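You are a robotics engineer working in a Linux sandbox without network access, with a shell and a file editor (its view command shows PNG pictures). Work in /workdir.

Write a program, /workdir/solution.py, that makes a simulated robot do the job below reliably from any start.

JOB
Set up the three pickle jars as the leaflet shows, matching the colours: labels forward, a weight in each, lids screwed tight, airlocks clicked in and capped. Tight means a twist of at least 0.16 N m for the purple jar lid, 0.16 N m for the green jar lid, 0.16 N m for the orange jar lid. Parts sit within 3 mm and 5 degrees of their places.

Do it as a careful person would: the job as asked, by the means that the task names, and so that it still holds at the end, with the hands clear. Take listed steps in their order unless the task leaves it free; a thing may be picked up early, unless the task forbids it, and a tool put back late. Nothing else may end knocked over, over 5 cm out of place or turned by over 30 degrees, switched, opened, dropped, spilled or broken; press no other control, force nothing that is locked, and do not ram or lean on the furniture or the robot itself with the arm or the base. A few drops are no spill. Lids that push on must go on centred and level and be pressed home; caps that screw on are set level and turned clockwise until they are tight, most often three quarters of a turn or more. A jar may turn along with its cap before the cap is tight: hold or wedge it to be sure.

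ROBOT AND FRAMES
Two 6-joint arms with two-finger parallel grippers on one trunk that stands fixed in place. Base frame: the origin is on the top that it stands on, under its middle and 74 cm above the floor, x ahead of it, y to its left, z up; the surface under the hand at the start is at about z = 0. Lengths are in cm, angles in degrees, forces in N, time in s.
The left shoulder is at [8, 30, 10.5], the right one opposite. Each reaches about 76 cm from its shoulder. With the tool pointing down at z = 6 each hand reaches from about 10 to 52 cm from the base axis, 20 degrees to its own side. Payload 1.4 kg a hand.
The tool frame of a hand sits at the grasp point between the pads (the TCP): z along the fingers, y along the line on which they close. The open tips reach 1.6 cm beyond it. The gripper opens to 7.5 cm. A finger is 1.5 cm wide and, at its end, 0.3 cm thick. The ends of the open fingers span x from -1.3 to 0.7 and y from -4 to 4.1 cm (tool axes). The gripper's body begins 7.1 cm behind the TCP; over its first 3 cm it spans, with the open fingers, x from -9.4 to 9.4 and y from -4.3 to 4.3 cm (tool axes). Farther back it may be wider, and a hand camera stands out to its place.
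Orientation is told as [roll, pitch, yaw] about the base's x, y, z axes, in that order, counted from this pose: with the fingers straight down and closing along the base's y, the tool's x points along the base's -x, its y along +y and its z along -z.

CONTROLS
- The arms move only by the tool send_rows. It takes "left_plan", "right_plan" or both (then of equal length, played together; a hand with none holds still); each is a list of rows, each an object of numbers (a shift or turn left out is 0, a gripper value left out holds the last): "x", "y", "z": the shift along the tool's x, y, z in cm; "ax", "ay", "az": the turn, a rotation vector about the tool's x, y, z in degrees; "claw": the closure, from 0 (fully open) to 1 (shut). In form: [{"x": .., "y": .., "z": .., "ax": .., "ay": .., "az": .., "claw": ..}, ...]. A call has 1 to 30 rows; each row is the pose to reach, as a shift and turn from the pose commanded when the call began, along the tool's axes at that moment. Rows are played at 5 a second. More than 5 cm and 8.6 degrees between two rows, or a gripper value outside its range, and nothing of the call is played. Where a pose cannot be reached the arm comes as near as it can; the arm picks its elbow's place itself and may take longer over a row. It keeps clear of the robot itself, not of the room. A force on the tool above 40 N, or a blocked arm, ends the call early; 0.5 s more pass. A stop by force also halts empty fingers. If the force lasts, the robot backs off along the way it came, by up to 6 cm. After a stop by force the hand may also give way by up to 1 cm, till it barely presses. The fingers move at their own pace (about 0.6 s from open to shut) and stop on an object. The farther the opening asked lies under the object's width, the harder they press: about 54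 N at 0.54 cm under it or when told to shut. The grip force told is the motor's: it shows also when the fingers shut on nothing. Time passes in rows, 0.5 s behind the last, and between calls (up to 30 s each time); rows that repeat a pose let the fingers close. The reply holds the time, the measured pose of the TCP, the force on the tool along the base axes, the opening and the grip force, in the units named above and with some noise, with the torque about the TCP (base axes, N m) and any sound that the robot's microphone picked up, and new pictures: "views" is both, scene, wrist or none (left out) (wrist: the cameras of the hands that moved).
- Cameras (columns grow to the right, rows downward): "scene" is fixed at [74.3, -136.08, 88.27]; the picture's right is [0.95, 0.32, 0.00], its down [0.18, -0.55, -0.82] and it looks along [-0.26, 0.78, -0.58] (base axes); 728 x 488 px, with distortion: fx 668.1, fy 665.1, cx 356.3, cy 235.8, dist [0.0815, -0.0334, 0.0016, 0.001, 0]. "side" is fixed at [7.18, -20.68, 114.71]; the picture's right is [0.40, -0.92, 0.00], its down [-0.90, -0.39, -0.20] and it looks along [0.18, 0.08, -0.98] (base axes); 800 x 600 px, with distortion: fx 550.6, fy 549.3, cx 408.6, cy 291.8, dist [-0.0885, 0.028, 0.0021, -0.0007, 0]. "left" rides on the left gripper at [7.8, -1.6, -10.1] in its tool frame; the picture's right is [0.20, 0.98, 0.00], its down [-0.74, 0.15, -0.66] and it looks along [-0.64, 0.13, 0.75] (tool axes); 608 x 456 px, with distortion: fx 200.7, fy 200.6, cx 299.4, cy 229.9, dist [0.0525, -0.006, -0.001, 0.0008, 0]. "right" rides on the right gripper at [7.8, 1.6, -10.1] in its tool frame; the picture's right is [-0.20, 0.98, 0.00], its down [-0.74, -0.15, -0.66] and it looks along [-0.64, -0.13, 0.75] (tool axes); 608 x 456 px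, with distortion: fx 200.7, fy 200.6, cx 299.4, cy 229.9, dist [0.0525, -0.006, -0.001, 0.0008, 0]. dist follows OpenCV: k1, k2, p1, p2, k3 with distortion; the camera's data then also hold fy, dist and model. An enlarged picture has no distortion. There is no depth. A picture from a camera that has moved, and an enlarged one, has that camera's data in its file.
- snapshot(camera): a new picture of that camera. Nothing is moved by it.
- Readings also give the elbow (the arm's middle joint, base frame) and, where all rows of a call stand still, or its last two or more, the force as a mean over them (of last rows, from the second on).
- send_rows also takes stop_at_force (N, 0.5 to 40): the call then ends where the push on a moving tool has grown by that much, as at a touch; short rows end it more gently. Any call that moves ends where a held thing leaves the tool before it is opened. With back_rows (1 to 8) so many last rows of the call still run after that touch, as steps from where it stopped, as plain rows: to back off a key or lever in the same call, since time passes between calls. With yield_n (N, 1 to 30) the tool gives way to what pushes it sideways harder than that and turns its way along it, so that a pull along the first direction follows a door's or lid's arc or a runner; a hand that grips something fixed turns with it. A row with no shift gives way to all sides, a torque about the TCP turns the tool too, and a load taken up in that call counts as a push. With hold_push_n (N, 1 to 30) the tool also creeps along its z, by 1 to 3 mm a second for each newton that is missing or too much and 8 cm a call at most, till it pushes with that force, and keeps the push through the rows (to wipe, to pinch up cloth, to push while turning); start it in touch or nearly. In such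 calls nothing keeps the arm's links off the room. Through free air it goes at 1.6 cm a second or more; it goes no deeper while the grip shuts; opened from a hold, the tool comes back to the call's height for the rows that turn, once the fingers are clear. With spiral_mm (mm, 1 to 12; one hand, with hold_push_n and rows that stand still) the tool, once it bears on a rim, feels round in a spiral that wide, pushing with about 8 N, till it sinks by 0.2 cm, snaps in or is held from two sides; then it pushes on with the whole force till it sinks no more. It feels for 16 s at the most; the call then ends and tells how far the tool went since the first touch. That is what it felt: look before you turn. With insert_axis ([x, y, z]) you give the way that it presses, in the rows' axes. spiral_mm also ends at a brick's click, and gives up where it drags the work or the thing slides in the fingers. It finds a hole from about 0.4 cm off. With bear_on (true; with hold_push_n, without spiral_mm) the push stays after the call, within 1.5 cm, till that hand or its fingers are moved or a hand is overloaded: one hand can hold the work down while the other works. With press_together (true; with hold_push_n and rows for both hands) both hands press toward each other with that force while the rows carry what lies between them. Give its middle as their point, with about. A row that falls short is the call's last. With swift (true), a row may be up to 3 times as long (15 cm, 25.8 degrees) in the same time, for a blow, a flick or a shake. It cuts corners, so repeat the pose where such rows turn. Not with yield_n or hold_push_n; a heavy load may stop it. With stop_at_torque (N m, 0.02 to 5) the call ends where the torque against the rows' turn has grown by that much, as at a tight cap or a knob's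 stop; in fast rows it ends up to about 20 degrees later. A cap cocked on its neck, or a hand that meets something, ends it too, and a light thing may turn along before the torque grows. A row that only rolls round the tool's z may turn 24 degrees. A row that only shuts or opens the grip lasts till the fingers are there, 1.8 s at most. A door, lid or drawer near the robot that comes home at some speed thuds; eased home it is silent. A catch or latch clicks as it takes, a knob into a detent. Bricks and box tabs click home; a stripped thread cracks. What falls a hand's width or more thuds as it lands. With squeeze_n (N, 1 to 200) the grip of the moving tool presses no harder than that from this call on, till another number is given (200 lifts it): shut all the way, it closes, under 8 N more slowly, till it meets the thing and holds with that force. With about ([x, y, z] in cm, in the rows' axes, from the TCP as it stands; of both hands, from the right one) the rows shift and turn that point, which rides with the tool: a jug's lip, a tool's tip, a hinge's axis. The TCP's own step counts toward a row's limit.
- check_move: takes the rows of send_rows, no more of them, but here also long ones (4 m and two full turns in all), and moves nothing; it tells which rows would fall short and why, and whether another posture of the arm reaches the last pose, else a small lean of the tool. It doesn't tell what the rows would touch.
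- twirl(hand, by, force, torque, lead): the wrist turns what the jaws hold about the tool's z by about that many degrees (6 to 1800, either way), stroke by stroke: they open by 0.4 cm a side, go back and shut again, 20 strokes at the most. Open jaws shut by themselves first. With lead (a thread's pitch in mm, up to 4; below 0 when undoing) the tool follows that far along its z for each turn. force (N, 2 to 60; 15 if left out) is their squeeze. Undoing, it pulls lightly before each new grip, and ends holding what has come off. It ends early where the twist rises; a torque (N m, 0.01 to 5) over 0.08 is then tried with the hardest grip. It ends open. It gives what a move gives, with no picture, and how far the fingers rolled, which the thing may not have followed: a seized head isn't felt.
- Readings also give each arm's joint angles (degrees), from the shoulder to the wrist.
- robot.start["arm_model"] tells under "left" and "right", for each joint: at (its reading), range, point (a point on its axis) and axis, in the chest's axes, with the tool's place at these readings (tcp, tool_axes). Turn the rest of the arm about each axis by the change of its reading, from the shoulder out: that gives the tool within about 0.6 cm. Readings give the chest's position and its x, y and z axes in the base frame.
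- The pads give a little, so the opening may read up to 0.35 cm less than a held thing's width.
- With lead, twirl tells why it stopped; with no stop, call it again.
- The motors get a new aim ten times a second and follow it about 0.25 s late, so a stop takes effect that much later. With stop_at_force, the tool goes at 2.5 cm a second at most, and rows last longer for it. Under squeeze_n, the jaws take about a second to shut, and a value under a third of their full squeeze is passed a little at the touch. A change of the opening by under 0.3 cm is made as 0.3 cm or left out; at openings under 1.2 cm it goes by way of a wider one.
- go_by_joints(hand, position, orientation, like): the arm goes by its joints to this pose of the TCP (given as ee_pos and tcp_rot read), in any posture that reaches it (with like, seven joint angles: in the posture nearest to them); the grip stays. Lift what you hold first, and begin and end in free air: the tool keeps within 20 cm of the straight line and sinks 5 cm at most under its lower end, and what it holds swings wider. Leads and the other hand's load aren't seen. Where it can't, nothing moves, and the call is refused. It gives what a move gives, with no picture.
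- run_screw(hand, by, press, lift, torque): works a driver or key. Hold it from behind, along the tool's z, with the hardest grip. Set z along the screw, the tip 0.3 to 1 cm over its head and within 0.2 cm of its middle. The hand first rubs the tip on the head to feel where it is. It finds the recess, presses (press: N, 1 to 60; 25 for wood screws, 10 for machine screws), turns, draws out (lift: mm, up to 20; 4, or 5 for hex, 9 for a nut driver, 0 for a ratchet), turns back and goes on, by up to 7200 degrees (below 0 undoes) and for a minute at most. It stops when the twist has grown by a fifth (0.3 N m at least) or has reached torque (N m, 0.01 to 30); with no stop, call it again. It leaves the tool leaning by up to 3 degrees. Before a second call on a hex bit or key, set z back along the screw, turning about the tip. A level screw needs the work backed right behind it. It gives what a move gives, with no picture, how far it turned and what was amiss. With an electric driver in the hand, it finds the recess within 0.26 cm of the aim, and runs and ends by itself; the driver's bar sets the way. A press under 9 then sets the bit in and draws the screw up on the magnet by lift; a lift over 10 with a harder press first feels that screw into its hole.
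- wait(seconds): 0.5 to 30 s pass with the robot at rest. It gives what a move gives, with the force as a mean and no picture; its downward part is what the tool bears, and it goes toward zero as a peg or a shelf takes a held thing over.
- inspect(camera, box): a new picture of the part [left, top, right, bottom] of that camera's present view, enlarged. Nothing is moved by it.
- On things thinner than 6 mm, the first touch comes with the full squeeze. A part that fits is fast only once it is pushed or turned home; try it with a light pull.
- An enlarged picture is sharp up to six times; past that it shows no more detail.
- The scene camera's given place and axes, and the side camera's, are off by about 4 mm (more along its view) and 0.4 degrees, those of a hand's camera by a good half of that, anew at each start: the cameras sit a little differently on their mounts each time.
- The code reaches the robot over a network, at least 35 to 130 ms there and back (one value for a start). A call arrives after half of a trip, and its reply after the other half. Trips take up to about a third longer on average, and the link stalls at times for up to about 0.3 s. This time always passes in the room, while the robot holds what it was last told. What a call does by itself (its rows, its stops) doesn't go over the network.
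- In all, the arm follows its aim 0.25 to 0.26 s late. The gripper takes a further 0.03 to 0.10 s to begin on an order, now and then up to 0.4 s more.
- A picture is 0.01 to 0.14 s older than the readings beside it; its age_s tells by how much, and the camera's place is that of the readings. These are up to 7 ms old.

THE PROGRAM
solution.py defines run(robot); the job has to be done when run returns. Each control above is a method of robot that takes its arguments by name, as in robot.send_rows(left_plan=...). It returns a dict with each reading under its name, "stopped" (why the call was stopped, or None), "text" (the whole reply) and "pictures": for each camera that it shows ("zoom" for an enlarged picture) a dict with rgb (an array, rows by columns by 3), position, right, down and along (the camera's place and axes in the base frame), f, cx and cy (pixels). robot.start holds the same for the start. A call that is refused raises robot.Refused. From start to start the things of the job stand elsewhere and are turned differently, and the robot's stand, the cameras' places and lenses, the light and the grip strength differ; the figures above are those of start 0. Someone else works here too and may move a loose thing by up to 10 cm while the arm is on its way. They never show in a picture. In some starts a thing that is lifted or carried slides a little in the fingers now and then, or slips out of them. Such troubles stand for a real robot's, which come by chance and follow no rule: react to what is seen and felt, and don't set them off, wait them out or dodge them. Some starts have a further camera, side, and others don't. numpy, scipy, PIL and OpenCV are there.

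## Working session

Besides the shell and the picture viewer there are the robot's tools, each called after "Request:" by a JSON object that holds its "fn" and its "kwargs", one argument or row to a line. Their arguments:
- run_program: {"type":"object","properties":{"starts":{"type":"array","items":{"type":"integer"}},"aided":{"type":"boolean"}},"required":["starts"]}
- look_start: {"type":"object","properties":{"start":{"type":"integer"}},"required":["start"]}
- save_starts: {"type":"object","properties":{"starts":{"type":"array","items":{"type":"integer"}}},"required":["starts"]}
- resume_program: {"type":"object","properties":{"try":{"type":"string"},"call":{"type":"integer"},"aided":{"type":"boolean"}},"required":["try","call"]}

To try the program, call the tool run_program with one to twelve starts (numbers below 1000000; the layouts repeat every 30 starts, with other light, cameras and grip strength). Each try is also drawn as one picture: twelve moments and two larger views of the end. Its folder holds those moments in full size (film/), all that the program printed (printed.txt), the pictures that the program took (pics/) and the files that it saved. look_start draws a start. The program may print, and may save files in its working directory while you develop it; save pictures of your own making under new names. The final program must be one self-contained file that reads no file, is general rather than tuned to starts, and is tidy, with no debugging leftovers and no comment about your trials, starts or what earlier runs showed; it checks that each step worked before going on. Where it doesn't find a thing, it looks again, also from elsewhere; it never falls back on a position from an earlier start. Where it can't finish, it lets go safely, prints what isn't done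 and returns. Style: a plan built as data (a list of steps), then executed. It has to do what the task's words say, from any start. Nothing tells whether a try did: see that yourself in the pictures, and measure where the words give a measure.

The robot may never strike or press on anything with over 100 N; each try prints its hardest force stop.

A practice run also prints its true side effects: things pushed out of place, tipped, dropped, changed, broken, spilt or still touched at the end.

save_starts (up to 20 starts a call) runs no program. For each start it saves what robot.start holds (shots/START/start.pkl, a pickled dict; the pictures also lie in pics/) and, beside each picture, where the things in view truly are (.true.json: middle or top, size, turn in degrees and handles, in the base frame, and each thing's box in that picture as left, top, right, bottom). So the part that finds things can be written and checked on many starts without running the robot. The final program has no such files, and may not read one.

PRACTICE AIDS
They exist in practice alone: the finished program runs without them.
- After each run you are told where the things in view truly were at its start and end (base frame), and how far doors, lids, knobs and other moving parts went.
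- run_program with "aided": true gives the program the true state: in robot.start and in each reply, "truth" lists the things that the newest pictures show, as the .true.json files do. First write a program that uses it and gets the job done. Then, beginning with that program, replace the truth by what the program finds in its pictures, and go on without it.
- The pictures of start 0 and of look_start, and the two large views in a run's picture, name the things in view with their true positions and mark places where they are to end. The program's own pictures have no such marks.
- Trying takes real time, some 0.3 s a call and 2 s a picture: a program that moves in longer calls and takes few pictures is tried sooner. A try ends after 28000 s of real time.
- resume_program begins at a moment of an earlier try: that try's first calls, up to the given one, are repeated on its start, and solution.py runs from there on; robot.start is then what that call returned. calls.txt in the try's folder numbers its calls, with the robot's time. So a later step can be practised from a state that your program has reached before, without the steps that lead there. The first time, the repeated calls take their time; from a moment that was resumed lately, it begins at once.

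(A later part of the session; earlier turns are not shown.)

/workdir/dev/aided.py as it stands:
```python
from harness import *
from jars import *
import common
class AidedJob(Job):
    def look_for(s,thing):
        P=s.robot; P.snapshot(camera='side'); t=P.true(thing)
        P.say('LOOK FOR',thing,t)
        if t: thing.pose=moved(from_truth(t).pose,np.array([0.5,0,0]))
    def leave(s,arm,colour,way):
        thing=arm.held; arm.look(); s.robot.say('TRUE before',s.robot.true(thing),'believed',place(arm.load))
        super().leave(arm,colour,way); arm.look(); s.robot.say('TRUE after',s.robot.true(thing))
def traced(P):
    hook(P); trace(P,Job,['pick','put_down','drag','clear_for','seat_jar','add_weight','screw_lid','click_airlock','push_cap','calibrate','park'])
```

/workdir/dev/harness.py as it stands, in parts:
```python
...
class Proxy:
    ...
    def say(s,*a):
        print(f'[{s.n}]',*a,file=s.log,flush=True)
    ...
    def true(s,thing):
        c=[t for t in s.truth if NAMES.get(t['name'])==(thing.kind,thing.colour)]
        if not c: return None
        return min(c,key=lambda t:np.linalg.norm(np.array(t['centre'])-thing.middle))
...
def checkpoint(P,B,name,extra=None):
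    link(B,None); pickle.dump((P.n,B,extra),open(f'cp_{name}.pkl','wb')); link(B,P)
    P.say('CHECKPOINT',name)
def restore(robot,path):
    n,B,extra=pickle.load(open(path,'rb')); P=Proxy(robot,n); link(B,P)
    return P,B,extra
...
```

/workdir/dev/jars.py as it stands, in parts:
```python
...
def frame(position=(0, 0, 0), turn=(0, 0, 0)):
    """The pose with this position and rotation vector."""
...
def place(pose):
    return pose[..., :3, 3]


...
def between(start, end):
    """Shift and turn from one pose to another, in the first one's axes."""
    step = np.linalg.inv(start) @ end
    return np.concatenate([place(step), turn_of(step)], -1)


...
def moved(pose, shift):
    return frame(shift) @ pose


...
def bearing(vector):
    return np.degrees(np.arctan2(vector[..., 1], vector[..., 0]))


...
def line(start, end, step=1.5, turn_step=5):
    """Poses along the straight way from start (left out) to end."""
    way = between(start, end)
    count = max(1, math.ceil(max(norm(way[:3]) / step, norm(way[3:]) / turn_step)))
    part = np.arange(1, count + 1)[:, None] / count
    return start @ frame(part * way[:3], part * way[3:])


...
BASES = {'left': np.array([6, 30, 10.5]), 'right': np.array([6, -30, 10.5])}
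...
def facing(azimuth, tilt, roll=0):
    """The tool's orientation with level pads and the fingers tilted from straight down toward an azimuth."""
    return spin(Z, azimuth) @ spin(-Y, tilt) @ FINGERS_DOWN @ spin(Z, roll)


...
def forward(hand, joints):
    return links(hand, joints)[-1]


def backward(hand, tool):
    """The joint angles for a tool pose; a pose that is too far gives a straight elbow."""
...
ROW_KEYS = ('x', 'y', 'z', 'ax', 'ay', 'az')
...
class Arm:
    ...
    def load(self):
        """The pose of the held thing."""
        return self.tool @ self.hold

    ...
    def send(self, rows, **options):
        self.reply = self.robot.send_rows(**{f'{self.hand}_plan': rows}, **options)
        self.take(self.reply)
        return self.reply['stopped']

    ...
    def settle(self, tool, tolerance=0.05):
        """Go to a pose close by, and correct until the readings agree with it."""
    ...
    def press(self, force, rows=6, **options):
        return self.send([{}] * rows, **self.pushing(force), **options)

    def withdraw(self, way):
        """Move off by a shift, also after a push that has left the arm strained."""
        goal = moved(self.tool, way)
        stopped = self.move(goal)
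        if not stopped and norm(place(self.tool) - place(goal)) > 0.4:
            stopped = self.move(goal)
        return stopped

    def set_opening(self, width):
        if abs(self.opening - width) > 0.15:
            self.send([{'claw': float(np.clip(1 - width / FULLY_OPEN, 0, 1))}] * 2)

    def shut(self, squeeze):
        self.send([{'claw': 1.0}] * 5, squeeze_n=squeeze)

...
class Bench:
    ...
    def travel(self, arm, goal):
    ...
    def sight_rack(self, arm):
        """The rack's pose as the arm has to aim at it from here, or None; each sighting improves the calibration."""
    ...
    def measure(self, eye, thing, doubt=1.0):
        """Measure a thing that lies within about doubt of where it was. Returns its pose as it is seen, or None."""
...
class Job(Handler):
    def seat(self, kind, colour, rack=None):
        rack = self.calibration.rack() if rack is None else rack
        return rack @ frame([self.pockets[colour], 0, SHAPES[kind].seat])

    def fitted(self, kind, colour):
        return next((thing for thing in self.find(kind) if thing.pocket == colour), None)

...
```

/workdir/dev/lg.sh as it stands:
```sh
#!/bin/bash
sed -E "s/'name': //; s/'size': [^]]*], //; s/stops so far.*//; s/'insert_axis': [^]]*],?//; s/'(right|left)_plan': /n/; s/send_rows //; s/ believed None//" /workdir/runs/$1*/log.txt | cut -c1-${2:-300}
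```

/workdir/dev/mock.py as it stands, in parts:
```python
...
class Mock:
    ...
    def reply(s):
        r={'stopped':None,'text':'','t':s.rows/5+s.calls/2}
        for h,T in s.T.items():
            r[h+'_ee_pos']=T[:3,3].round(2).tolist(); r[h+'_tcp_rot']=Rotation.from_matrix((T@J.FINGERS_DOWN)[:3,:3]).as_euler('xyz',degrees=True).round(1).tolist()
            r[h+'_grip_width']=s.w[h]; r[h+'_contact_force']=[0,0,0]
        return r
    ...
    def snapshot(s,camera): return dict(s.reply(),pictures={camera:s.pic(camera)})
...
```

View /workdir/runs/019_start0/film.png

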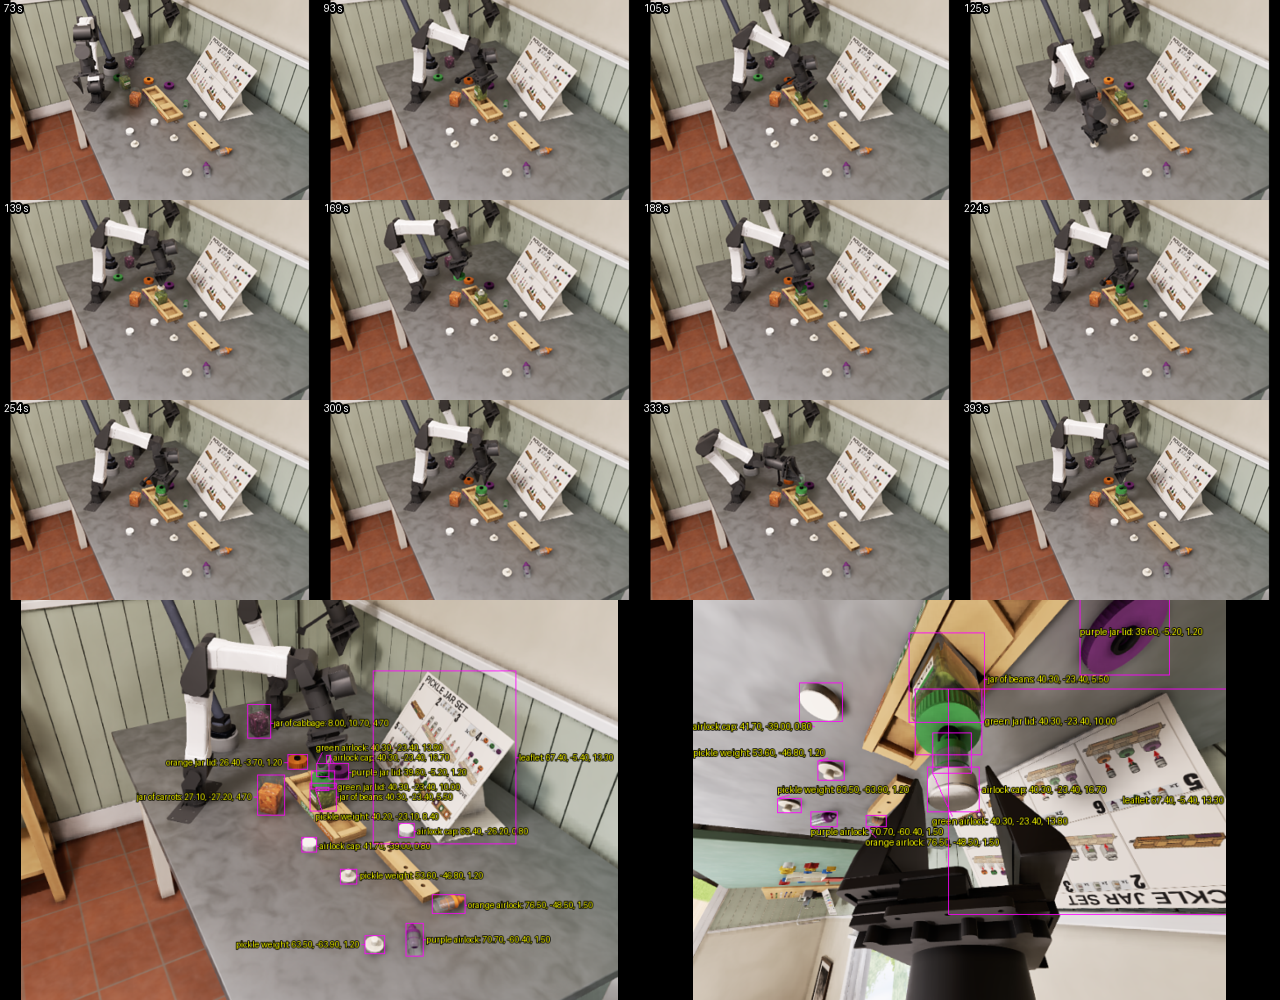

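```bash
cd /workdir && grep -E "^\[(25[0-9]|26[0-3]|29[0-8])\]" runs/019_start0/log.txt | cut -c1-520; grep -il click runs/*/log.txt; ls runs/019_start0/pics | tail -22
```

```text
[250] send_rows {'right_plan': 1} t 337.3 pos [39.84, -23.26, 15.63] F [-1.2, -0.2, -0.8] T [-0.01, -0.03, 0.01] w 2.86 32.5
[251] send_rows {'right_plan': 1} t 338.1 pos [39.83, -23.29, 15.67] F [1.6, 0.6, -0.7] T [0.03, -0.03, -0.03] w 2.86 32.1
[252] send_rows {'right_plan': 1} t 338.9 pos [39.71, -23.31, 15.29] F [0.5, -0.9, 1.0] T [0.0, 0.02, 0.02] w 2.86 31.9
[253] send_rows {'right_plan': 1} t 339.7 pos [39.81, -23.37, 15.31] F [-1.4, -1.0, -0.7] T [0.0, 0.02, -0.03] w 2.86 32.1
[254] send_rows {'right_plan': 1} t 340.4 pos [39.81, -23.37, 15.32] F [-1.6, -1.3, -0.8] T [-0.02, -0.01, -0.02] w 2.86 31.7
[255] send_rows {'right_plan': 1} t 341.2 pos [39.92, -23.46, 15.41] F [-0.2, -0.3, -0.4] T [0.01, 0.03, -0.07] w 2.86 31.9
[256] send_rows {'right_plan': 1} t 342.0 pos [39.83, -23.34, 15.09] F [0.5, -0.2, 1.2] T [-0.02, 0.04, 0.04] w 2.86 31.8
[257] send_rows {'right_plan': 1} t 342.8 pos [39.82, -23.28, 15.22] F [-0.4, -0.2, 1.8] T [-0.02, 0.04, 0.02] w 2.86 31.9
[258] send_rows {'right_plan': 15, 'hold_push_n': 28, 'insert_axis': [0.9854078984834902, 0.049195957400976945, 0.1629448722168108]} t 346.5 pos [41.24, -23.11, 13.16] F [-4.54, -1.25, 10.07] T [-0.21, 0.09, 0.0] w 2.89 32.7
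[259] TRUE before {'name': 'green airlock', 'centre': [41.4, -23.4, 14.0], 'size': [3.0, 3.0, 6.7], 'yaw': 165.0, 'tilt': 7, 'foot_top_z': [10.4, 17.6]} believed [ 43.38 -22.83   9.77]
[260] send_rows {'right_plan': 2} t 347.8 pos [41.0, -23.11, 11.65] F [-5.85, -3.15, 18.76] T [0.33, 2.92, 0.76] w 4.49 0.1
[261] send_rows {'right_plan': 7} t 349.8 pos [41.09, -22.9, 14.33] F [-1.2, -0.5, -1.0] T [0.02, -0.02, -0.02] w 4.49 0.1
[262] send_rows {'right_plan': 5} t 351.3 pos [40.9, -23.12, 18.6] F [0.9, 1.9, -0.6] T [0.02, 0.03, -0.03] w 4.49 0.0
[263] TRUE after {'name': 'green airlock', 'centre': [40.3, -23.3, 13.8], 'size': [3.0, 3.0, 6.7], 'yaw': 174.0, 'tilt': 0, 'foot_top_z': [10.5, 17.2]}
[263] CHECKPOINT click_airlock
[263] == push_cap green
[263] == pick cap@[ 33.62 -48.99   0.8 ] Move(right cost 3.4 final to [ 41.09 -23.31  17.4 ] tilts [20.01 20.  ])
[263] == park left
[290] send_rows {'right_plan': 1} t 383.6 pos [40.08, -23.52, 19.08] F [-3.2, -1.8, -1.8] T [-0.03, -0.05, -0.01] w 3.67 16.6
[291] send_rows {'right_plan': 1} t 384.4 pos [40.05, -23.52, 19.04] F [0.8, 0.2, 0.1] T [0.01, 0.02, 0.03] w 3.67 16.1
[292] send_rows {'right_plan': 1} t 385.2 pos [40.15, -23.53, 19.07] F [0.2, 0.0, 0.3] T [-0.04, 0.04, 0.01] w 3.67 16.4
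[293] send_rows {'right_plan': 1} t 386.0 pos [40.15, -23.52, 19.06] F [0.7, 0.2, 0.3] T [0.02, 0.01, -0.06] w 3.67 16.2
[294] send_rows {'right_plan': 15, 'hold_push_n': 28, 'insert_axis': [0.31399245596740505, 0.0049711574615612705, 0.9494124631523694]} t 389.7 pos [40.9, -23.51, 13.08] F [0.44, -0.04, 10.27] T [0.03, -0.04, 0.04] w 3.26 14.7
[295] TRUE before {'name': 'airlock cap', 'centre': [40.5, -23.4, 16.6], 'size': [3.8, 3.8, 1.6], 'yaw': 96.0, 'tilt': 1, 'foot_top_z': [15.8, 17.5]} believed [ 41.97 -23.26  10.94]
[296] send_rows {'right_plan': 2} t 391.0 pos [40.24, -23.59, 12.59] F [-1.29, -0.11, 0.83] T [-0.01, -0.04, -0.01] w 5.37 0.1
[297] send_rows {'right_plan': 4} t 392.4 pos [40.27, -23.61, 16.49] F [-2.5, -0.2, -1.1] T [-0.05, -0.05, -0.04] w 5.37 0.0
[298] TRUE after {'name': 'airlock cap', 'centre': [40.3, -23.4, 16.7], 'size': [3.8, 3.8, 1.6], 'yaw': 96.0, 'tilt': 0, 'foot_top_z': [15.9, 17.5]}
[298] CHECKPOINT push_cap
runs/019_start0/log.txt
308_zoom.json
308_zoom.png
310_zoom.json
310_zoom.png
316_zoom.json
316_zoom.png
319_zoom.json
319_zoom.png
320_right.json
320_right.png
321_zoom.json
321_zoom.png
325_zoom.json
325_zoom.png
326_right.json
326_right.png
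327_zoom.json
327_zoom.png
337_right.json
337_right.png
340_right.json
340_right.png
```

```bash
cd /workdir && cat > solution.py <<'E'
import sys; sys.path.insert(0,'/workdir/dev')
from aided import *
def run(robot):
    P,B,_=restore(robot,'/workdir/runs/019_start0/cp_screw_lid.pkl'); B.__class__=AidedJob
    arm=B.arms['right']; arm.set_opening(0); data=[]
    for spot,az,tilt in (([45,-58,0],-35,20),([28,-41,0],-20,10),([50,-55,0],15,42)):
        T=frame(np.array(spot,float))@facing(az,tilt)@frame(-1.6*Z)
        B.travel(arm,moved(T,1.5*Z)); arm.settle(moved(T,0.6*Z),0.15)
        cmd=arm.reading.copy(); seq=[]
        def step(d):
            nonlocal cmd
            new=moved(cmd,d); row=dict(zip(ROW_KEYS,map(float,between(cmd,new)))); cmd=new
            arm.send([row]*3); r=arm.reply
            seq.append((cmd.copy(),arm.reading.copy(),np.array(r.get('right_mean force') or r['right_contact_force']),np.array(r['right_ft_torque']),r['right_joint angles']))
        n=0
        while n<14 and arm.force[2]<24: step(-0.5*Z); n+=1
        for _ in range(n): step(0.5*Z)
        data.append(seq); arm.withdraw(4*Z)
    pickle.dump(data,open('stiff.pkl','wb')); print(arm.reply['text'])
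E
```

```text
(no output)
```

Request:
{"fn": "resume_program", "kwargs": {
  "try": "019_start0",
  "call": 219
}}

```text
start 0: the program ran to its end; ended at 355 s after 40 calls; force stops 0; side effects: none; picture: runs/020_start0/film.png
truly, at the start (base frame, cm): jar of cabbage middle [8.0, 10.7, 4.7], turned 140.0 degrees; pickle weight middle [53.6, -46.8, 1.2], turned 169.0 degrees; airlock cap middle [63.4, -26.2, 0.8], turned 118.0 degrees; jar of beans middle [15.3, -13.6, 4.7], turned 51.0 degrees; pickle weight middle [38.0, -55.8, 1.2], turned -143.0 degrees; airlock cap middle [41.7, -39.0, 0.8], turned -31.0 degrees; jar of carrots middle [27.1, -27.2, 4.7], turned -179.0 degrees; pickle weight middle [63.5, -63.9, 1.2], turned 16.0 degrees; airlock cap middle [32.8, -49.0, 0.8], turned 42.0 degrees; purple jar lid middle [39.6, -5.2, 1.2], turned -95.0 degrees; purple airlock middle [70.7, -60.4, 1.5], turned -75.0 degrees; green jar lid middle [7.3, -6.1, 1.2], turned -118.0 degrees; green airlock middle [53.1, -20.4, 1.5], turned -85.0 degrees; orange jar lid middle [26.4, -3.7, 1.2], turned -146.0 degrees; orange airlock middle [76.5, -48.5, 1.5], turned -142.0 degrees; leaflet middle [67.4, -5.4, 13.3], turned -55.0 degrees
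truly, at the end (base frame, cm): jar of cabbage middle [8.0, 10.7, 4.7], turned 140.0 degrees; pickle weight middle [53.6, -46.8, 1.2], turned 169.0 degrees; airlock cap middle [63.4, -26.2, 0.8], turned 118.0 degrees; jar of beans middle [40.3, -23.3, 5.5], turned -45.0 degrees; pickle weight middle [40.3, -23.4, 8.4], turned -98.0 degrees; airlock cap middle [41.7, -39.0, 0.8], turned -31.0 degrees; jar of carrots middle [27.1, -27.2, 4.7], turned -179.0 degrees; pickle weight middle [63.5, -63.9, 1.2], turned 16.0 degrees; airlock cap middle [32.8, -49.0, 0.8], turned 42.0 degrees; purple jar lid middle [39.6, -5.2, 1.2], turned -95.0 degrees; purple airlock middle [70.7, -60.4, 1.5], turned -75.0 degrees; green jar lid middle [40.3, -23.3, 10.0], turned 106.0 degrees; green airlock middle [53.1, -20.4, 1.5], turned -85.0 degrees; orange jar lid middle [26.4, -3.7, 1.2], turned -146.0 degrees; orange airlock middle [76.5, -48.5, 1.5], turned -142.0 degrees; airlock stand middle [65.8, -41.0, 0.9], turned -45.0 degrees
t: 355.2
left_ee_pos: [26.93, 37.55, 21.92]
left_tcp_rot: [0.2, -25.0, 19.9]
left_contact_force: [-0.4, 0.8, -0.3]
left_ft_torque: [-0.01, 0.01, 0.0]
left_grip_width: 7.51
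left_finger_force: 0.1
left_joint angles: [-19.7, -19.8, 0.0, 99.7, 75.2, 90.3, 0.2]
left_elbow: [-0.49, 27.7, 35.28]
right_ee_pos: [48.54, -54.9, 5.36]
right_tcp_rot: [0.0, -41.4, 16.8]
right_contact_force: [-0.4, -0.3, -1.2]
right_ft_torque: [-0.01, -0.03, -0.03]
right_grip_width: 0.0
right_finger_force: 32.3
right_joint angles: [-37.7, 33.0, 0.0, 82.9, 36.9, 57.5, -46.4]
right_elbow: [18.99, -40.0, 32.59]
right joints allow a turn about the tool's z of: [170.0, -70.0]
chest position: [0.01, -0.0, 10.5]
chest axes: [[1.0, 0.0, 0.0], [0.0, 1.0, 0.0], [0.0, 0.0, 1.0]]
```

```bash
cd /workdir && cat > /tmp/t2.py <<'E'
import sys; sys.path.insert(0,'/workdir/dev')
from aided import *
data=pickle.load(open('runs/020_start0/stiff.pkl','rb'))
def jac(q):
    T=forward('right',q); Tn=forward('right',q+1e-3*np.eye(6)); d=between(T,Tn)/1e-3
    return np.c_[d[:,:3]@T[:3,:3].T/np.radians(1)/100, d[:,3:]@T[:3,:3].T]  # m/rad, rad/rad  (joint x 6)
A=[];Bq=[]
for seq in data:
    for cmd,rd,F,Tq,j in seq:
        q=backward('right',rd); dq=q-backward('right',cmd); tau=jac(q)@np.r_[F,Tq]
        print(place(rd)-place(cmd),between(cmd,rd)[3:],F,'dq',dq,'tau',tau)
        A.append(tau);Bq.append(dq)
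    print()
A=np.array(A);Bq=np.array(Bq)
print('deg per Nm',(A*Bq).sum(0)/(A*A).sum(0))
E
python /tmp/t2.py
```

```text
[-0.11 -0.03  0.21] [0.03 0.   0.09] [ 1.37 -0.73  3.95] dq [-0.11 -0.28 -0.02  0.3  -0.   -0.01] tau [ 0.09 -1.88 -1.54 -0.48 -0.06  0.02]
[-0.14 -0.05  0.58] [ 0.03 -0.2   0.1 ] [ 0.9   0.05 11.47] dq [-0.15 -0.7  -0.14  0.65 -0.03 -0.05] tau [ 0.23 -5.13 -3.36 -0.5  -0.05  0.05]
[-0.15  0.    1.01] [ 0.03 -0.4   0.1 ] [-0.91  0.63 16.61] dq [-0.11 -1.23 -0.23  1.06 -0.02 -0.01] tau [ 0.02 -7.29 -4.31 -0.28 -0.01 -0.03]
[-0.16 -0.04  1.4 ] [ 0.03 -0.2   0.1 ] [-5.55  3.5  20.88] dq [-0.16 -1.24 -1.15  2.19 -0.03 -0.05] tau [-0.17 -8.73 -3.91  0.87  0.08 -0.04]
[-0.24 -0.01  1.76] [ 0.03 -0.2   0.1 ] [-3.99  3.05 27.35] dq [-0.19 -1.68 -1.26  2.74 -0.04 -0.08] tau [  0.07 -11.63  -6.06   0.38   0.    -0.  ]
[-0.2  -0.08  1.39] [ 0.06 -0.3   0.19] [-5.05  3.79 20.59] dq [-0.23 -1.36 -0.92  1.98 -0.02 -0.02] tau [ 0.06 -8.65 -3.94  0.78 -0.02 -0.  ]
[-0.12 -0.01  0.98] [ 0.03 -0.3   0.1 ] [-4.86  3.55 14.23] dq [-0.1  -1.05 -0.48  1.23 -0.01  0.  ] tau [-0.03 -5.84 -2.24  0.93  0.02  0.05]
[-0.09 -0.02  0.57] [ 0.03 -0.2   0.1 ] [-4.29  3.4   7.57] dq [-0.09 -0.64 -0.22  0.66 -0.01  0.01] tau [ 0.09 -2.91 -0.53  1.04 -0.    0.03]
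[-0.05  0.02  0.18] [-0.  -0.2  0. ] [-2.92  2.28  0.59] dq [-0.02 -0.41  0.3  -0.09 -0.02 -0.02] tau [ 0.03  0.05  0.91  0.86 -0.02  0.05]
[-0.03  0.03 -0.01] [-0.  0.  0.] [-1.09  0.71 -0.07] dq [ 0.01 -0.1   0.18 -0.09  0.    0.01] tau [ 0.    0.13  0.38  0.3  -0.03 -0.02]

[-0.07 -0.08  0.08] [ 0.01 -0.    0.1 ] [-0.06  0.16  1.09] dq [-0.24 -0.14 -0.06  0.21 -0.02 -0.14] tau [ 0.04 -0.22 -0.19  0.05 -0.01 -0.  ]
[-0.02  0.03  0.38] [-0.01  0.1  -0.1 ] [-0.13 -0.53 15.54] dq [ 0.06 -0.38 -0.58  1.06  0.01 -0.04] tau [-0.13 -3.29 -3.36  0.19  0.15 -0.02]
[-0.17  0.12  0.71] [-0.01  0.4  -0.1 ] [-0.89 -0.44 25.88] dq [ 0.12 -0.86 -0.93  2.19  0.06  0.01] tau [-0.18 -5.42 -5.31  0.48  0.18 -0.03]
[-0.06 -0.03  0.36] [ 0.01 -0.    0.1 ] [-0.34  0.57 16.19] dq [-0.13 -0.47 -0.44  0.92 -0.   -0.03] tau [ 0.08 -3.39 -3.29  0.33  0.01  0.02]
[-0.03 -0.06 -0.01] [ 0.03 -0.1   0.2 ] [-1.41  1.21 -0.18] dq [-0.18 -0.08  0.1  -0.12 -0.01  0.03] tau [ 0.08  0.19  0.67  0.43 -0.09  0.05]
[ 0.01 -0.08 -0.07] [ 0.03 -0.1   0.2 ] [ 0.3   0.47 -1.04] dq [-0.18  0.07  0.1  -0.27 -0.01  0.03] tau [ 0.14  0.18  0.17 -0.07 -0.07  0.01]

[-0.09  0.08  0.18] [-0.1 -0.5 -0. ] [-1.95 -1.17  7.94] dq [-0.15 -0.5   0.59 -0.32 -0.5   0.01] tau [-0.99 -3.59 -2.19 -0.39 -0.05 -0.02]
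[-0.09  0.09  0.57] [-0.2  -0.7   0.22] [-5.89 -1.61 14.1 ] dq [-0.23 -0.8   0.2   0.33 -0.75  0.19] tau [-2.16 -6.22 -3.27 -0.26 -0.08  0.01]
[-0.11  0.15  0.93] [-0.33 -1.1   0.29] [-10.02  -1.5   19.35] dq [-0.33 -1.25  0.24  0.59 -1.18  0.27] tau [-3.09 -8.38 -3.91  0.01 -0.17  0.04]
[-0.11  0.14  1.33] [-0.53 -1.6   0.51] [-13.2   -0.1   24.46] dq [-0.54 -1.59  0.01  1.03 -1.77  0.41] tau [ -3.3  -10.38  -4.4    0.39  -0.46   0.18]
[-0.18  0.19  1.32] [-0.83 -1.51  0.95] [-15.42  -0.89  27.52] dq [-0.61 -1.5  -0.2   1.52 -1.95  0.59] tau [ -4.16 -11.64  -4.88   0.44  -0.38   0.15]
[-0.08  0.14  1.26] [-0.7  -1.71  0.87] [-16.24   1.    25.18] dq [-0.6  -1.36 -0.17  1.07 -1.99  0.68] tau [ -3.59 -10.52  -3.77   0.91  -0.46   0.21]
[-0.09  0.11  0.91] [-0.57 -1.61  0.8 ] [-10.08  -1.46  19.01] dq [-0.58 -1.09  0.21  0.38 -1.82  0.65] tau [-3.11 -8.15 -3.72  0.11 -0.22  0.11]
[-0.07  0.13  0.56] [-0.3  -1.11  0.66] [-7.69  0.6  10.94] dq [-0.34 -0.83  0.44 -0.07 -1.16  0.66] tau [-1.66 -4.49 -1.43  0.57 -0.19  0.15]
[-0.07  0.09  0.15] [-0.14 -0.9   0.52] [-5.92  0.18  6.9 ] dq [-0.28 -0.51  0.84 -0.8  -0.87  0.56] tau [-1.38 -2.8  -0.71  0.5  -0.02  0.07]
[ 0.13  0.07 -0.11] [ 0.1 -0.7  0. ] [-2.26  1.45 -0.41] dq [-0.   -0.13  0.8  -1.33 -0.44  0.35] tau [ 0.06  0.46  0.97  0.64 -0.06  0.12]

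deg per Nm [0.15 0.15 0.09 1.   4.43 3.31]
```

```bash
cd /workdir && cat > solution.py <<'E'
import sys; sys.path.insert(0,'/workdir/dev')
from aided import *
C=np.array([0.15,0.15,0.2,4,4,4])
def strain(q,point,F):
    T=forward('right',q); N=forward('right',q+1e-3*np.eye(6))
    lev=(place(N@frame(point))-place(T@frame(point)))/np.radians(1e-3)/100
    return C*(lev@F)
def run(robot):
    P,B,_=restore(robot,'/workdir/runs/019_start0/cp_screw_lid.pkl'); B.__class__=AidedJob
    arm=B.arms['right']; arm.set_opening(0); data=[]
    for spot,az,tilt in (([50,-56,0],-32,42),([50,-55,0],15,40),([45,-58,0],-35,22)):
        T=frame(np.array(spot,float))@facing(az,tilt)@frame(-1.6*Z)
        B.travel(arm,moved(T,1.5*Z)); arm.settle(moved(T,0.6*Z),0.15); arm.press(2.5)
        cmd=arm.reading.copy(); q0=arm.joints; seq=[]
        for f in (3,6,9,12,15,18,21,15,9,3,0):
            new=forward('right',q0+strain(q0,1.6*Z,-f*Z)); rows=[dict(zip(ROW_KEYS,map(float,r))) for r in between(cmd,line(cmd,new,1,3))]; cmd=new
            st=arm.send(rows+rows[-1:]*2); r=arm.reply
            seq.append((cmd.copy(),arm.reading.copy(),np.array(r.get('right_mean force') or r['right_contact_force']),np.array(r['right_ft_torque']),r['right_joint angles']))
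            if st: break
        data.append(seq); arm.withdraw(4*Z)
    pickle.dump(data,open('stiff.pkl','wb'))
E
sed -i "s#runs/020#runs/021#; s#print(place(rd)-place(cmd),between(cmd,rd)\[3:\]#print(between(seq[0][1],rd)#" /tmp/t2.py
```

```text
(no output)
```

Request:
{"fn": "resume_program", "kwargs": {
  "try": "019_start0",
  "call": 219
}}

```text
start 0: the program ran to its end; ended at 373 s after 54 calls; force stops 0; side effects: none; picture: runs/021_start0/film.png
truly, at the start (base frame, cm): jar of cabbage middle [8.0, 10.7, 4.7], turned 140.0 degrees; pickle weight middle [53.6, -46.8, 1.2], turned 169.0 degrees; airlock cap middle [63.4, -26.2, 0.8], turned 118.0 degrees; jar of beans middle [15.3, -13.6, 4.7], turned 51.0 degrees; pickle weight middle [38.0, -55.8, 1.2], turned -143.0 degrees; airlock cap middle [41.7, -39.0, 0.8], turned -31.0 degrees; jar of carrots middle [27.1, -27.2, 4.7], turned -179.0 degrees; pickle weight middle [63.5, -63.9, 1.2], turned 16.0 degrees; airlock cap middle [32.8, -49.0, 0.8], turned 42.0 degrees; purple jar lid middle [39.6, -5.2, 1.2], turned -95.0 degrees; purple airlock middle [70.7, -60.4, 1.5], turned -75.0 degrees; green jar lid middle [7.3, -6.1, 1.2], turned -118.0 degrees; green airlock middle [53.1, -20.4, 1.5], turned -85.0 degrees; orange jar lid middle [26.4, -3.7, 1.2], turned -146.0 degrees; orange airlock middle [76.5, -48.5, 1.5], turned -142.0 degrees; leaflet middle [67.4, -5.4, 13.3], turned -55.0 degrees
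truly, at the end (base frame, cm): jar of cabbage middle [8.0, 10.7, 4.7], turned 140.0 degrees; pickle weight middle [53.6, -46.8, 1.2], turned 169.0 degrees; airlock cap middle [63.4, -26.2, 0.8], turned 118.0 degrees; jar of beans middle [40.3, -23.3, 5.5], turned -45.0 degrees; pickle weight middle [40.3, -23.4, 8.4], turned -98.0 degrees; airlock cap middle [41.7, -39.0, 0.8], turned -31.0 degrees; jar of carrots middle [27.1, -27.2, 4.7], turned -179.0 degrees; pickle weight middle [63.5, -63.9, 1.2], turned 16.0 degrees; airlock cap middle [32.8, -49.0, 0.8], turned 42.0 degrees; purple jar lid middle [39.6, -5.2, 1.2], turned -95.0 degrees; purple airlock middle [70.7, -60.4, 1.5], turned -75.0 degrees; green jar lid middle [40.3, -23.3, 10.0], turned 106.0 degrees; green airlock middle [53.1, -20.4, 1.5], turned -85.0 degrees; orange jar lid middle [26.4, -3.7, 1.2], turned -146.0 degrees; orange airlock middle [76.5, -48.5, 1.5], turned -142.0 degrees; airlock stand middle [65.8, -41.0, 0.9], turned -45.0 degrees
```

```bash
cd /workdir && python /tmp/t2.py
```

```text
[ 0.  0. -0.  0.  0. -0.] [-0.69  0.48  6.77] dq [ 0.11 -0.3   0.24 -2.04  0.29  0.3 ] tau [ 0.04 -3.12 -2.06 -0.63 -0.03  0.01]
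[ 0.02 -0.12  0.   -0.07  0.2   0.15] [-0.88  0.91  4.89] dq [-0.1  -0.42 -0.21 -3.26  0.12  0.28] tau [ 0.14 -2.26 -1.36 -0.39 -0.04  0.04]
[ 0.14  0.01  0.02 -0.14  0.    0.08] [ 0.35 -0.7  10.03] dq [ 0.05 -0.81  0.2  -5.49  0.18  0.31] tau [-0.2  -4.85 -3.73 -1.39  0.09 -0.03]
[ 0.25 -0.13  0.04 -0.11  0.41  0.22] [ 0.75 -0.15 10.71] dq [-0.14 -0.88 -0.25 -6.56  0.12  0.3 ] tau [ 0.12 -5.18 -3.98 -1.49  0.02 -0.01]
[ 0.42 -0.08  0.04 -0.11  0.91  0.21] [ 0.28  0.31 13.98] dq [-0.07 -0.99 -0.62 -7.58  0.21  0.34] tau [ 0.22 -6.67 -4.9  -1.74 -0.03 -0.02]
[ 0.49 -0.05  0.08 -0.15  1.11  0.28] [-0.58 -0.01 14.7 ] dq [-0.06 -1.07 -0.95 -8.97  0.21  0.41] tau [-0.18 -7.04 -5.04 -1.78  0.11 -0.01]
[ 0.58  0.01  0.11 -0.21  1.31  0.2 ] [-0.19  0.12 17.82] dq [  0.01  -1.2   -1.2  -10.39   0.22   0.37] tau [ 0.   -8.49 -6.15 -2.16  0.07 -0.04]
[ 0.44  0.07  0.09 -0.24  0.5   0.06] [-1.98  1.11 16.45] dq [ 0.09 -1.11 -0.1  -8.39  0.17  0.31] tau [-0.04 -7.57 -4.95 -1.52  0.07 -0.02]
[ 0.15  0.14  0.09  0.1   0.3  -0.01] [-3.7   0.89 10.78] dq [ 0.34 -0.52 -0.24 -5.03  0.6   0.45] tau [-0.56 -4.78 -2.56 -0.54  0.23 -0.05]
[-0.05  0.06 -0.01  0.2  -0.1   0.  ] [-1.49  0.79  3.8 ] dq [ 0.26 -0.31  0.22 -2.1   0.59  0.42] tau [-0.03 -1.72 -0.85 -0.18  0.05 -0.04]
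[-0.17  0.11  0.02  0.17 -0.3  -0.14] [-1.61  0.52  2.22] dq [ 0.35 -0.05  0.34 -0.69  0.58  0.35] tau [-0.12 -0.95 -0.29  0.03  0.02 -0.05]

[0. 0. 0. 0. 0. 0.] [-0.33 -0.83  7.26] dq [-0.15 -0.34  0.33 -1.52 -1.12  0.13] tau [-0.41 -3.43 -2.34 -0.59 -0.28 -0.04]
[0.05 0.02 0.07 0.06 0.5  0.08] [-3.44  1.66  8.59] dq [ 0.02 -0.36 -0.17 -2.1  -1.35  0.21] tau [-0.12 -3.75 -1.61  0.14 -0.47  0.07]
[0.1  0.05 0.1  0.26 0.7  0.08] [-2.44 -0.57 11.58] dq [ 0.12 -0.67 -0.11 -3.27 -1.74  0.32] tau [-0.8  -5.32 -3.16 -0.53 -0.42 -0.02]
[0.21 0.02 0.1  0.05 0.9  0.32] [-3.21  1.61 14.56] dq [ 0.01 -0.62 -0.69 -3.7  -2.5   0.27] tau [-0.16 -6.57 -3.53 -0.34 -0.71  0.1 ]
[0.31 0.08 0.11 0.05 0.9  0.32] [-1.69 -0.1  17.98] dq [-0.02 -0.98 -0.46 -4.9  -3.22  0.24] tau [-0.49 -8.33 -5.22 -1.04 -0.79  0.03]
[ 0.38  0.2   0.15 -0.12  0.9   0.47] [-2.51  0.65 19.46] dq [-0.01 -1.23 -0.42 -5.91 -4.06  0.33] tau [-0.32 -8.96 -5.39 -0.96 -0.98  0.01]
[ 0.47  0.23  0.14 -0.12  0.9   0.47] [-1.08 -0.02 19.98] dq [-0.06 -1.55 -0.32 -7.02 -4.79  0.28] tau [-0.28 -9.31 -6.   -1.32 -1.08  0.03]
[ 0.27  0.13  0.1  -0.08  0.8   0.39] [-1.84  0.41 15.72] dq [-0.01 -0.97 -0.52 -4.82 -3.39  0.3 ] tau [-0.3  -7.29 -4.45 -0.84 -0.82  0.05]
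[0.11 0.04 0.04 0.16 0.6  0.08] [-2.68  1.42  8.47] dq [ 0.02 -0.71 -0.13 -3.16 -1.92  0.21] tau [-0.03 -3.76 -1.8  -0.02 -0.52  0.06]
[-0.06  0.01  0.02 -0.04  0.4   0.08] [-2.09 -0.7   6.16] dq [ 0.02 -0.12 -0.24 -0.92 -0.78  0.21] tau [-0.81 -2.78 -1.55 -0.18 -0.06 -0.01]
[-0.08 -0.01 -0.01  0.3  -0.2  -0.  ] [-1.06 -0.14  5.41] dq [-0.08 -0.38  0.91 -1.16 -0.32  0.41] tau [-0.35 -2.49 -1.49 -0.26 -0.14  0.01]

[ 0.  0.  0.  0. -0.  0.] [-3.04  1.48  8.09] dq [ 0.07  0.04 -0.5  -0.3  -0.09 -0.04] tau [-0.28 -3.34 -1.34  0.44  0.13 -0.02]
[ 0.07 -0.1   0.01  0.07 -0.1   0.19] [-0.68  0.16 11.14] dq [-0.06 -0.37 -0.24 -1.22 -0.06  0.03] tau [-0.12 -4.91 -3.   -0.32  0.05 -0.03]
[ 0.12 -0.07  0.04  0.07 -0.2   0.19] [-1.55  0.75 13.1 ] dq [-0.03 -0.71 -0.06 -2.13 -0.05  0.05] tau [-0.09 -5.71 -3.27 -0.17  0.05 -0.07]
[ 0.18 -0.03  0.09  0.04 -0.2   0.1 ] [-0.37  0.26 16.95] dq [ 0.02 -0.97  0.02 -2.92 -0.06  0.  ] tau [-0.03 -7.51 -4.73 -0.62  0.03  0.02]
[ 0.21 -0.1   0.14  0.    0.3   0.28] [-2.11  1.73 18.1 ] dq [-0.08 -0.71 -0.89 -2.73 -0.09  0.07] tau [ 0.09 -7.87 -4.4  -0.14 -0.01 -0.01]
[ 0.25 -0.07  0.16 -0.03  0.5   0.18] [-1.77  0.68 20.6 ] dq [-0.05 -0.78 -1.23 -3.09 -0.1   0.  ] tau [-0.25 -9.02 -5.33 -0.4   0.1  -0.01]
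[ 0.45 -0.01  0.26 -0.03  0.8   0.18] [-1.81  0.75 23.7 ] dq [ 0.02 -0.98 -1.1  -3.7  -0.05  0.06] tau [ -0.17 -10.4   -6.2   -0.52   0.08  -0.06]
[ 0.21 -0.06  0.16  0.03  0.2   0.09] [-1.81  1.06 19.42] dq [-0.01 -0.77 -0.73 -2.94 -0.04 -0.05] tau [-0.09 -8.53 -4.99 -0.37  0.04 -0.01]
[ 0.1   0.02  0.08  0.2   0.2  -0.  ] [-2.37  0.81 15.24] dq [ 0.17 -0.27 -0.79 -1.45  0.17  0.04] tau [-0.36 -6.61 -3.66 -0.07  0.13 -0.01]
[ 0.02 -0.   -0.01  0.27 -0.1  -0.09] [-3.35  2.13  8.22] dq [ 0.17 -0.11 -0.23 -0.54  0.2  -0.03] tau [-0.14 -3.35 -1.21  0.57  0.07  0.02]
[-0.03  0.03 -0.04  0.43 -0.2  -0.18] [-2.41  0.95  5.45] dq [ 0.29  0.04 -0.07  0.    0.39 -0.01] tau [-0.29 -2.21 -0.82  0.37  0.11 -0.04]

deg per Nm [-0.15  0.12  0.11  4.85  3.97 -0.37]
```

```bash
cd /workdir && cat > solution.py <<'E'
import sys; sys.path.insert(0,'/workdir/dev')
from aided import *
C=np.array([0.15,0.15,0.2,4.8,4.4,4.4])
def strain(q,point,F):
    T=forward('right',q); N=forward('right',q+1e-3*np.eye(6))
    lev=(place(N@frame(point))-place(T@frame(point)))/np.radians(1e-3)/100
    return C*(lev@F)
def bear(P,arm,thing,point,fs):
    cmd=arm.reading.copy(); q0=arm.joints
    for f in fs:
        new=forward('right',q0+strain(q0,point,-f*Z)); rows=[dict(zip(ROW_KEYS,map(float,r))) for r in between(cmd,line(cmd,new,1,3))]; cmd=new
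        st=arm.send(rows+rows[-1:]*2); r=arm.reply; P.snapshot(camera='right'); t=P.true(thing); P.say(f,t,[k for k in r if 'sound' in k])
        if st: break
def run(robot):
    P,B,_=restore(robot,'/workdir/runs/019_start0/cp_click_airlock.pkl'); B.__class__=AidedJob; traced(P)
    arm=B.arms['right']; al=B.fitted('airlock','green'); al.pose=moved(al.pose,0.3*Z)
    g=frame(5.7*Z)@facing(bearing(al.middle-BASES['right']),20)@frame(-Z)
    T=frame(place(al.pose))@g
    B.travel(arm,moved(T,3*Z)); seen=B.measure(arm,al,0.4); P.say(seen); B.sight_rack(arm)
    T=frame(place(B.seat('airlock','green'))+0.3*Z)@g
    arm.settle(moved(T,1*Z),0.2); arm.settle(T,0.15); arm.shut(200)
    bear(P,arm,al,Z,(4,8,12,16,20,24,28,32,36,20,0))
    arm.set_opening(4.5); arm.withdraw(3*Z); P.snapshot(camera='right'); P.say(P.true(al)); B.measure(arm,al,0.4)
    checkpoint(P,B,'clicked')
E
```

```text
(no output)
```

Request:
{"fn": "resume_program", "kwargs": {
  "try": "019_start0",
  "call": 263,
  "aided": true
}}

```text
start 0: the program ran to its end; ended at 383 s after 35 calls; force stops 0; side effects: none; picture: runs/022_start0/film.png
truly, at the start (base frame, cm): jar of cabbage middle [8.0, 10.7, 4.7], turned 140.0 degrees; pickle weight middle [53.6, -46.8, 1.2], turned 169.0 degrees; airlock cap middle [63.4, -26.2, 0.8], turned 118.0 degrees; jar of beans middle [15.3, -13.6, 4.7], turned 51.0 degrees; pickle weight middle [38.0, -55.8, 1.2], turned -143.0 degrees; airlock cap middle [41.7, -39.0, 0.8], turned -31.0 degrees; jar of carrots middle [27.1, -27.2, 4.7], turned -179.0 degrees; pickle weight middle [63.5, -63.9, 1.2], turned 16.0 degrees; airlock cap middle [32.8, -49.0, 0.8], turned 42.0 degrees; purple jar lid middle [39.6, -5.2, 1.2],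 turned -95.0 degrees; purple airlock middle [70.7, -60.4, 1.5], turned -75.0 degrees; green jar lid middle [7.3, -6.1, 1.2], turned -118.0 degrees; green airlock middle [53.1, -20.4, 1.5], turned -85.0 degrees; orange jar lid middle [26.4, -3.7, 1.2], turned -146.0 degrees; orange airlock middle [76.5, -48.5, 1.5], turned -142.0 degrees; leaflet middle [67.4, -5.4, 13.3], turned -55.0 degrees
truly, at the end (base frame, cm): jar of cabbage middle [8.0, 10.7, 4.7], turned 140.0 degrees; pickle weight middle [53.6, -46.8, 1.2], turned 169.0 degrees; airlock cap middle [63.4, -26.2, 0.8], turned 118.0 degrees; jar of beans middle [40.3, -23.4, 5.5], turned -46.0 degrees; pickle weight middle [40.0, -23.1, 8.4], turned -79.0 degrees; airlock cap middle [41.7, -39.0, 0.8], turned -31.0 degrees; jar of carrots middle [27.1, -27.2, 4.7], turned -179.0 degrees; pickle weight middle [63.5, -63.9, 1.2], turned 16.0 degrees; airlock cap middle [32.8, -49.0, 0.8], turned 42.0 degrees; purple jar lid middle [39.6, -5.2, 1.2], turned -95.0 degrees; purple airlock middle [70.7, -60.4, 1.5], turned -75.0 degrees; green jar lid middle [40.3, -23.4, 10.0], turned 105.0 degrees; green airlock middle [40.3, -23.4, 13.7], turned 175.0 degrees; orange jar lid middle [26.4, -3.7, 1.2], turned -146.0 degrees; orange airlock middle [76.5, -48.5, 1.5], turned -142.0 degrees; leaflet middle [67.4, -5.4, 13.3], turned -55.0 degrees
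```

```bash
cd /workdir && dev/lg.sh 022 330
```

```text
[264] {n29} t 357.9 pos [40.32, -23.48, 19.92] F [2.9, 0.7, 2.4] T [-0.02, 0.02, 0.01] w 4.49 0.0
[265] {n1} t 358.8 pos [40.02, -23.6, 20.0] F [-0.2, 1.1, 0.7] T [-0.01, -0.02, -0.02] w 4.49 0.0
[266]   fit green airlock q 0.49 vis 0.96 moved [ 0.07 -0.09  0.04  1.18 -1.19 -2.89] at [ 40.98 -23.42  13.89] lean 1.7 err [ 0.68 -0.12  0.09] tilt 0 yaw 174.0 178.3
[266] [[  0.67   0.74  -0.03  41.08]
 [ -0.74   0.67   0.   -23.42]
 [  0.02   0.02   1.    10.54]
 [  0.     0.     0.     1.  ]]
[267]   fit rack q 0.75 vis 0.50 moved [ 0.11 -0.06  0.01 -0.06 -0.1  -0.21] at [ 41.13 -23.43   1.21] lean 0.1
[268] {n3} t 360.5 pos [40.08, -23.76, 18.14] F [2.2, 1.1, 1.9] T [-0.03, 0.01, -0.01] w 4.49 0.1
[269] {n2} t 361.5 pos [40.0, -23.61, 17.24] F [2.3, 0.3, 1.6] T [-0.03, 0.08, 0.01] w 4.49 0.1
[270] {n1} t 362.3 pos [39.94, -23.55, 17.18] F [2.0, -0.6, 1.7] T [0.01, 0.03, -0.01] w 4.49 0.1
[271] {n1} t 363.1 pos [40.02, -23.52, 17.04] F [1.3, -0.3, 1.0] T [-0.02, 0.02, 0.01] w 4.49 0.0
[272] {n5, 'squeeze_n': 200} t 364.9 pos [40.05, -23.62, 17.07] F [-0.2, -0.09, 0.64] T [0.01, -0.03, 0.01] w 2.89 54.2
[273] {n3} t 366.1 pos [40.0, -23.58, 16.99] F [-0.73, -0.34, 1.47] T [0.05, -0.02, 0.0] w 2.89 54.3
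[274] 4 {'green airlock', 'centre': [40.3, -23.4, 13.8], 'yaw': 174.0, 'tilt': 0, 'foot_top_z': [10.4, 17.2]} []
[275] {n3} t 367.4 pos [39.97, -23.53, 16.95] F [0.52, -0.21, 5.1] T [0.02, -0.03, 0.0] w 2.89 53.9
[276] 8 {'green airlock', 'centre': [40.3, -23.4, 13.8], 'yaw': 174.0, 'tilt': 0, 'foot_top_z': [10.4, 17.2]} []
[277] {n3} t 368.7 pos [39.97, -23.59, 16.91] F [1.03, 0.39, 10.53] T [0.01, -0.06, 0.02] w 2.89 53.8
[278] 12 {'green airlock', 'centre': [40.3, -23.4, 13.8], 'yaw': 174.0, 'tilt': 0, 'foot_top_z': [10.4, 17.1]} []
[279] {n3} t 370.0 pos [39.94, -23.64, 16.86] F [-0.67, -0.18, 11.87] T [0.06, -0.11, -0.03] w 2.89 53.8
[280] 16 {'green airlock', 'centre': [40.3, -23.4, 13.8], 'yaw': 174.0, 'tilt': 0, 'foot_top_z': [10.4, 17.1]} []
[281] {n3} t 371.3 pos [39.87, -23.62, 16.85] F [0.03, -0.1, 14.86] T [0.08, -0.12, -0.01] w 2.89 53.6
[282] 20 {'green airlock', 'centre': [40.3, -23.4, 13.8], 'yaw': 174.0, 'tilt': 0, 'foot_top_z': [10.4, 17.1]} []
[283] {n3} t 372.6 pos [39.85, -23.66, 16.68] F [-0.22, 1.16, 19.51] T [-0.12, -0.26, -0.05] w 2.89 54.4 heard: snap
[284] 24 {'green airlock', 'centre': [40.3, -23.4, 13.7], 'yaw': 174.0, 'tilt': 0, 'foot_top_z': [10.3, 17.0]} []
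[285] {n3} t 373.9 pos [39.7, -23.75, 16.49] F [1.04, 0.77, 21.59] T [-0.12, -0.17, -0.04] w 2.89 53.3
[286] 28 {'green airlock', 'centre': [40.3, -23.4, 13.7], 'yaw': 175.0, 'tilt': 0, 'foot_top_z': [10.3, 17.0]} []
[287] {n3} t 375.2 pos [39.68, -23.66, 16.41] F [1.27, 0.48, 23.06] T [-0.11, -0.28, -0.05] w 2.89 53.4
[288] 32 {'green airlock', 'centre': [40.3, -23.4, 13.7], 'yaw': 175.0, 'tilt': 0, 'foot_top_z': [10.3, 17.0]} []
[289] {n3} t 376.5 pos [39.64, -23.61, 16.24] F [2.47, 0.98, 24.32] T [-0.18, -0.11, 0.0] w 2.89 53.7
[290] 36 {'green airlock', 'centre': [40.3, -23.4, 13.7], 'yaw': 175.0, 'tilt': 0, 'foot_top_z': [10.3, 17.0]} []
[291] {n4} t 377.9 pos [39.92, -23.57, 16.75] F [-1.82, -0.2, 13.75] T [0.01, -0.44, 0.01] w 2.89 53.4
[292] 20 {'green airlock', 'centre': [40.3, -23.4, 13.7], 'yaw': 175.0, 'tilt': 0, 'foot_top_z': [10.3, 17.0]} []
[293] {n5} t 379.6 pos [40.04, -23.54, 16.97] F [1.44, -0.02, 0.06] T [0.0, -0.03, -0.02] w 2.89 53.8
[294] 0 {'green airlock', 'centre': [40.3, -23.4, 13.7], 'yaw': 175.0, 'tilt': 0, 'foot_top_z': [10.3, 17.0]} []
[295] {n2} t 380.9 pos [39.98, -23.57, 17.11] F [1.98, 0.3, 0.82] T [-0.03, 0.01, 0.01] w 4.49 0.0
[296] {n4} t 382.3 pos [40.15, -23.65, 20.12] F [-1.7, 0.0, -1.7] T [0.01, -0.06, -0.04] w 4.49 0.0
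[297] {'green airlock', 'centre': [40.3, -23.4, 13.7], 'yaw': 175.0, 'tilt': 0, 'foot_top_z': [10.3, 17.0]}
[298]   fit green airlock q 0.51 vis 0.96 moved [-0.04  0.   -0.13 -0.01  0.09  1.38] at [ 40.96 -23.39  13.72] lean 1.6 err [0.66 0.01 0.02] tilt 0 yaw 175.0 -179.6
[298] CHECKPOINT clicked
```

```bash
cd /workdir && ls runs/022_start0/pics | head -50 | tr '\n' ' '; ls runs/022_start0/film; python - <<'E'
import json,glob
for f in sorted(glob.glob('/workdir/runs/02[2]_start0/*/*.true.json')+glob.glob('/workdir/runs/019_start0/*/*.true.json')):
    th=json.load(open(f))['things']
    print(f[14:],[(t['name'][:8],t['centre'],t['yaw'],t['tilt']) for t in th if abs(t['centre'][0]-40.3)<1 and abs(t['centre'][1]+23.4)<1 and t['name'] in('pickle weight','jar of beans')])
E
```

```text
307_right.json 307_right.png 310_zoom.json 310_zoom.png 311_right.json 311_right.png 318_right.json 318_right.png 320_right.json 320_right.png 323_right.json 323_right.png 325_right.json 325_right.png 327_right.json 327_right.png 329_right.json 329_right.png 331_right.json 331_right.png 333_right.json 333_right.png 335_right.json 335_right.png 337_right.json 337_right.png 339_right.json 339_right.png 342_right.json 342_right.png 343_zoom.json 343_zoom.png 00_298s.png
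01_298s.png
02_314s.png
03_314s.png
04_331s.png
05_331s.png
06_350s.png
07_350s.png
08_369s.png
09_369s.png
10_383s.png
11_383s.png
```

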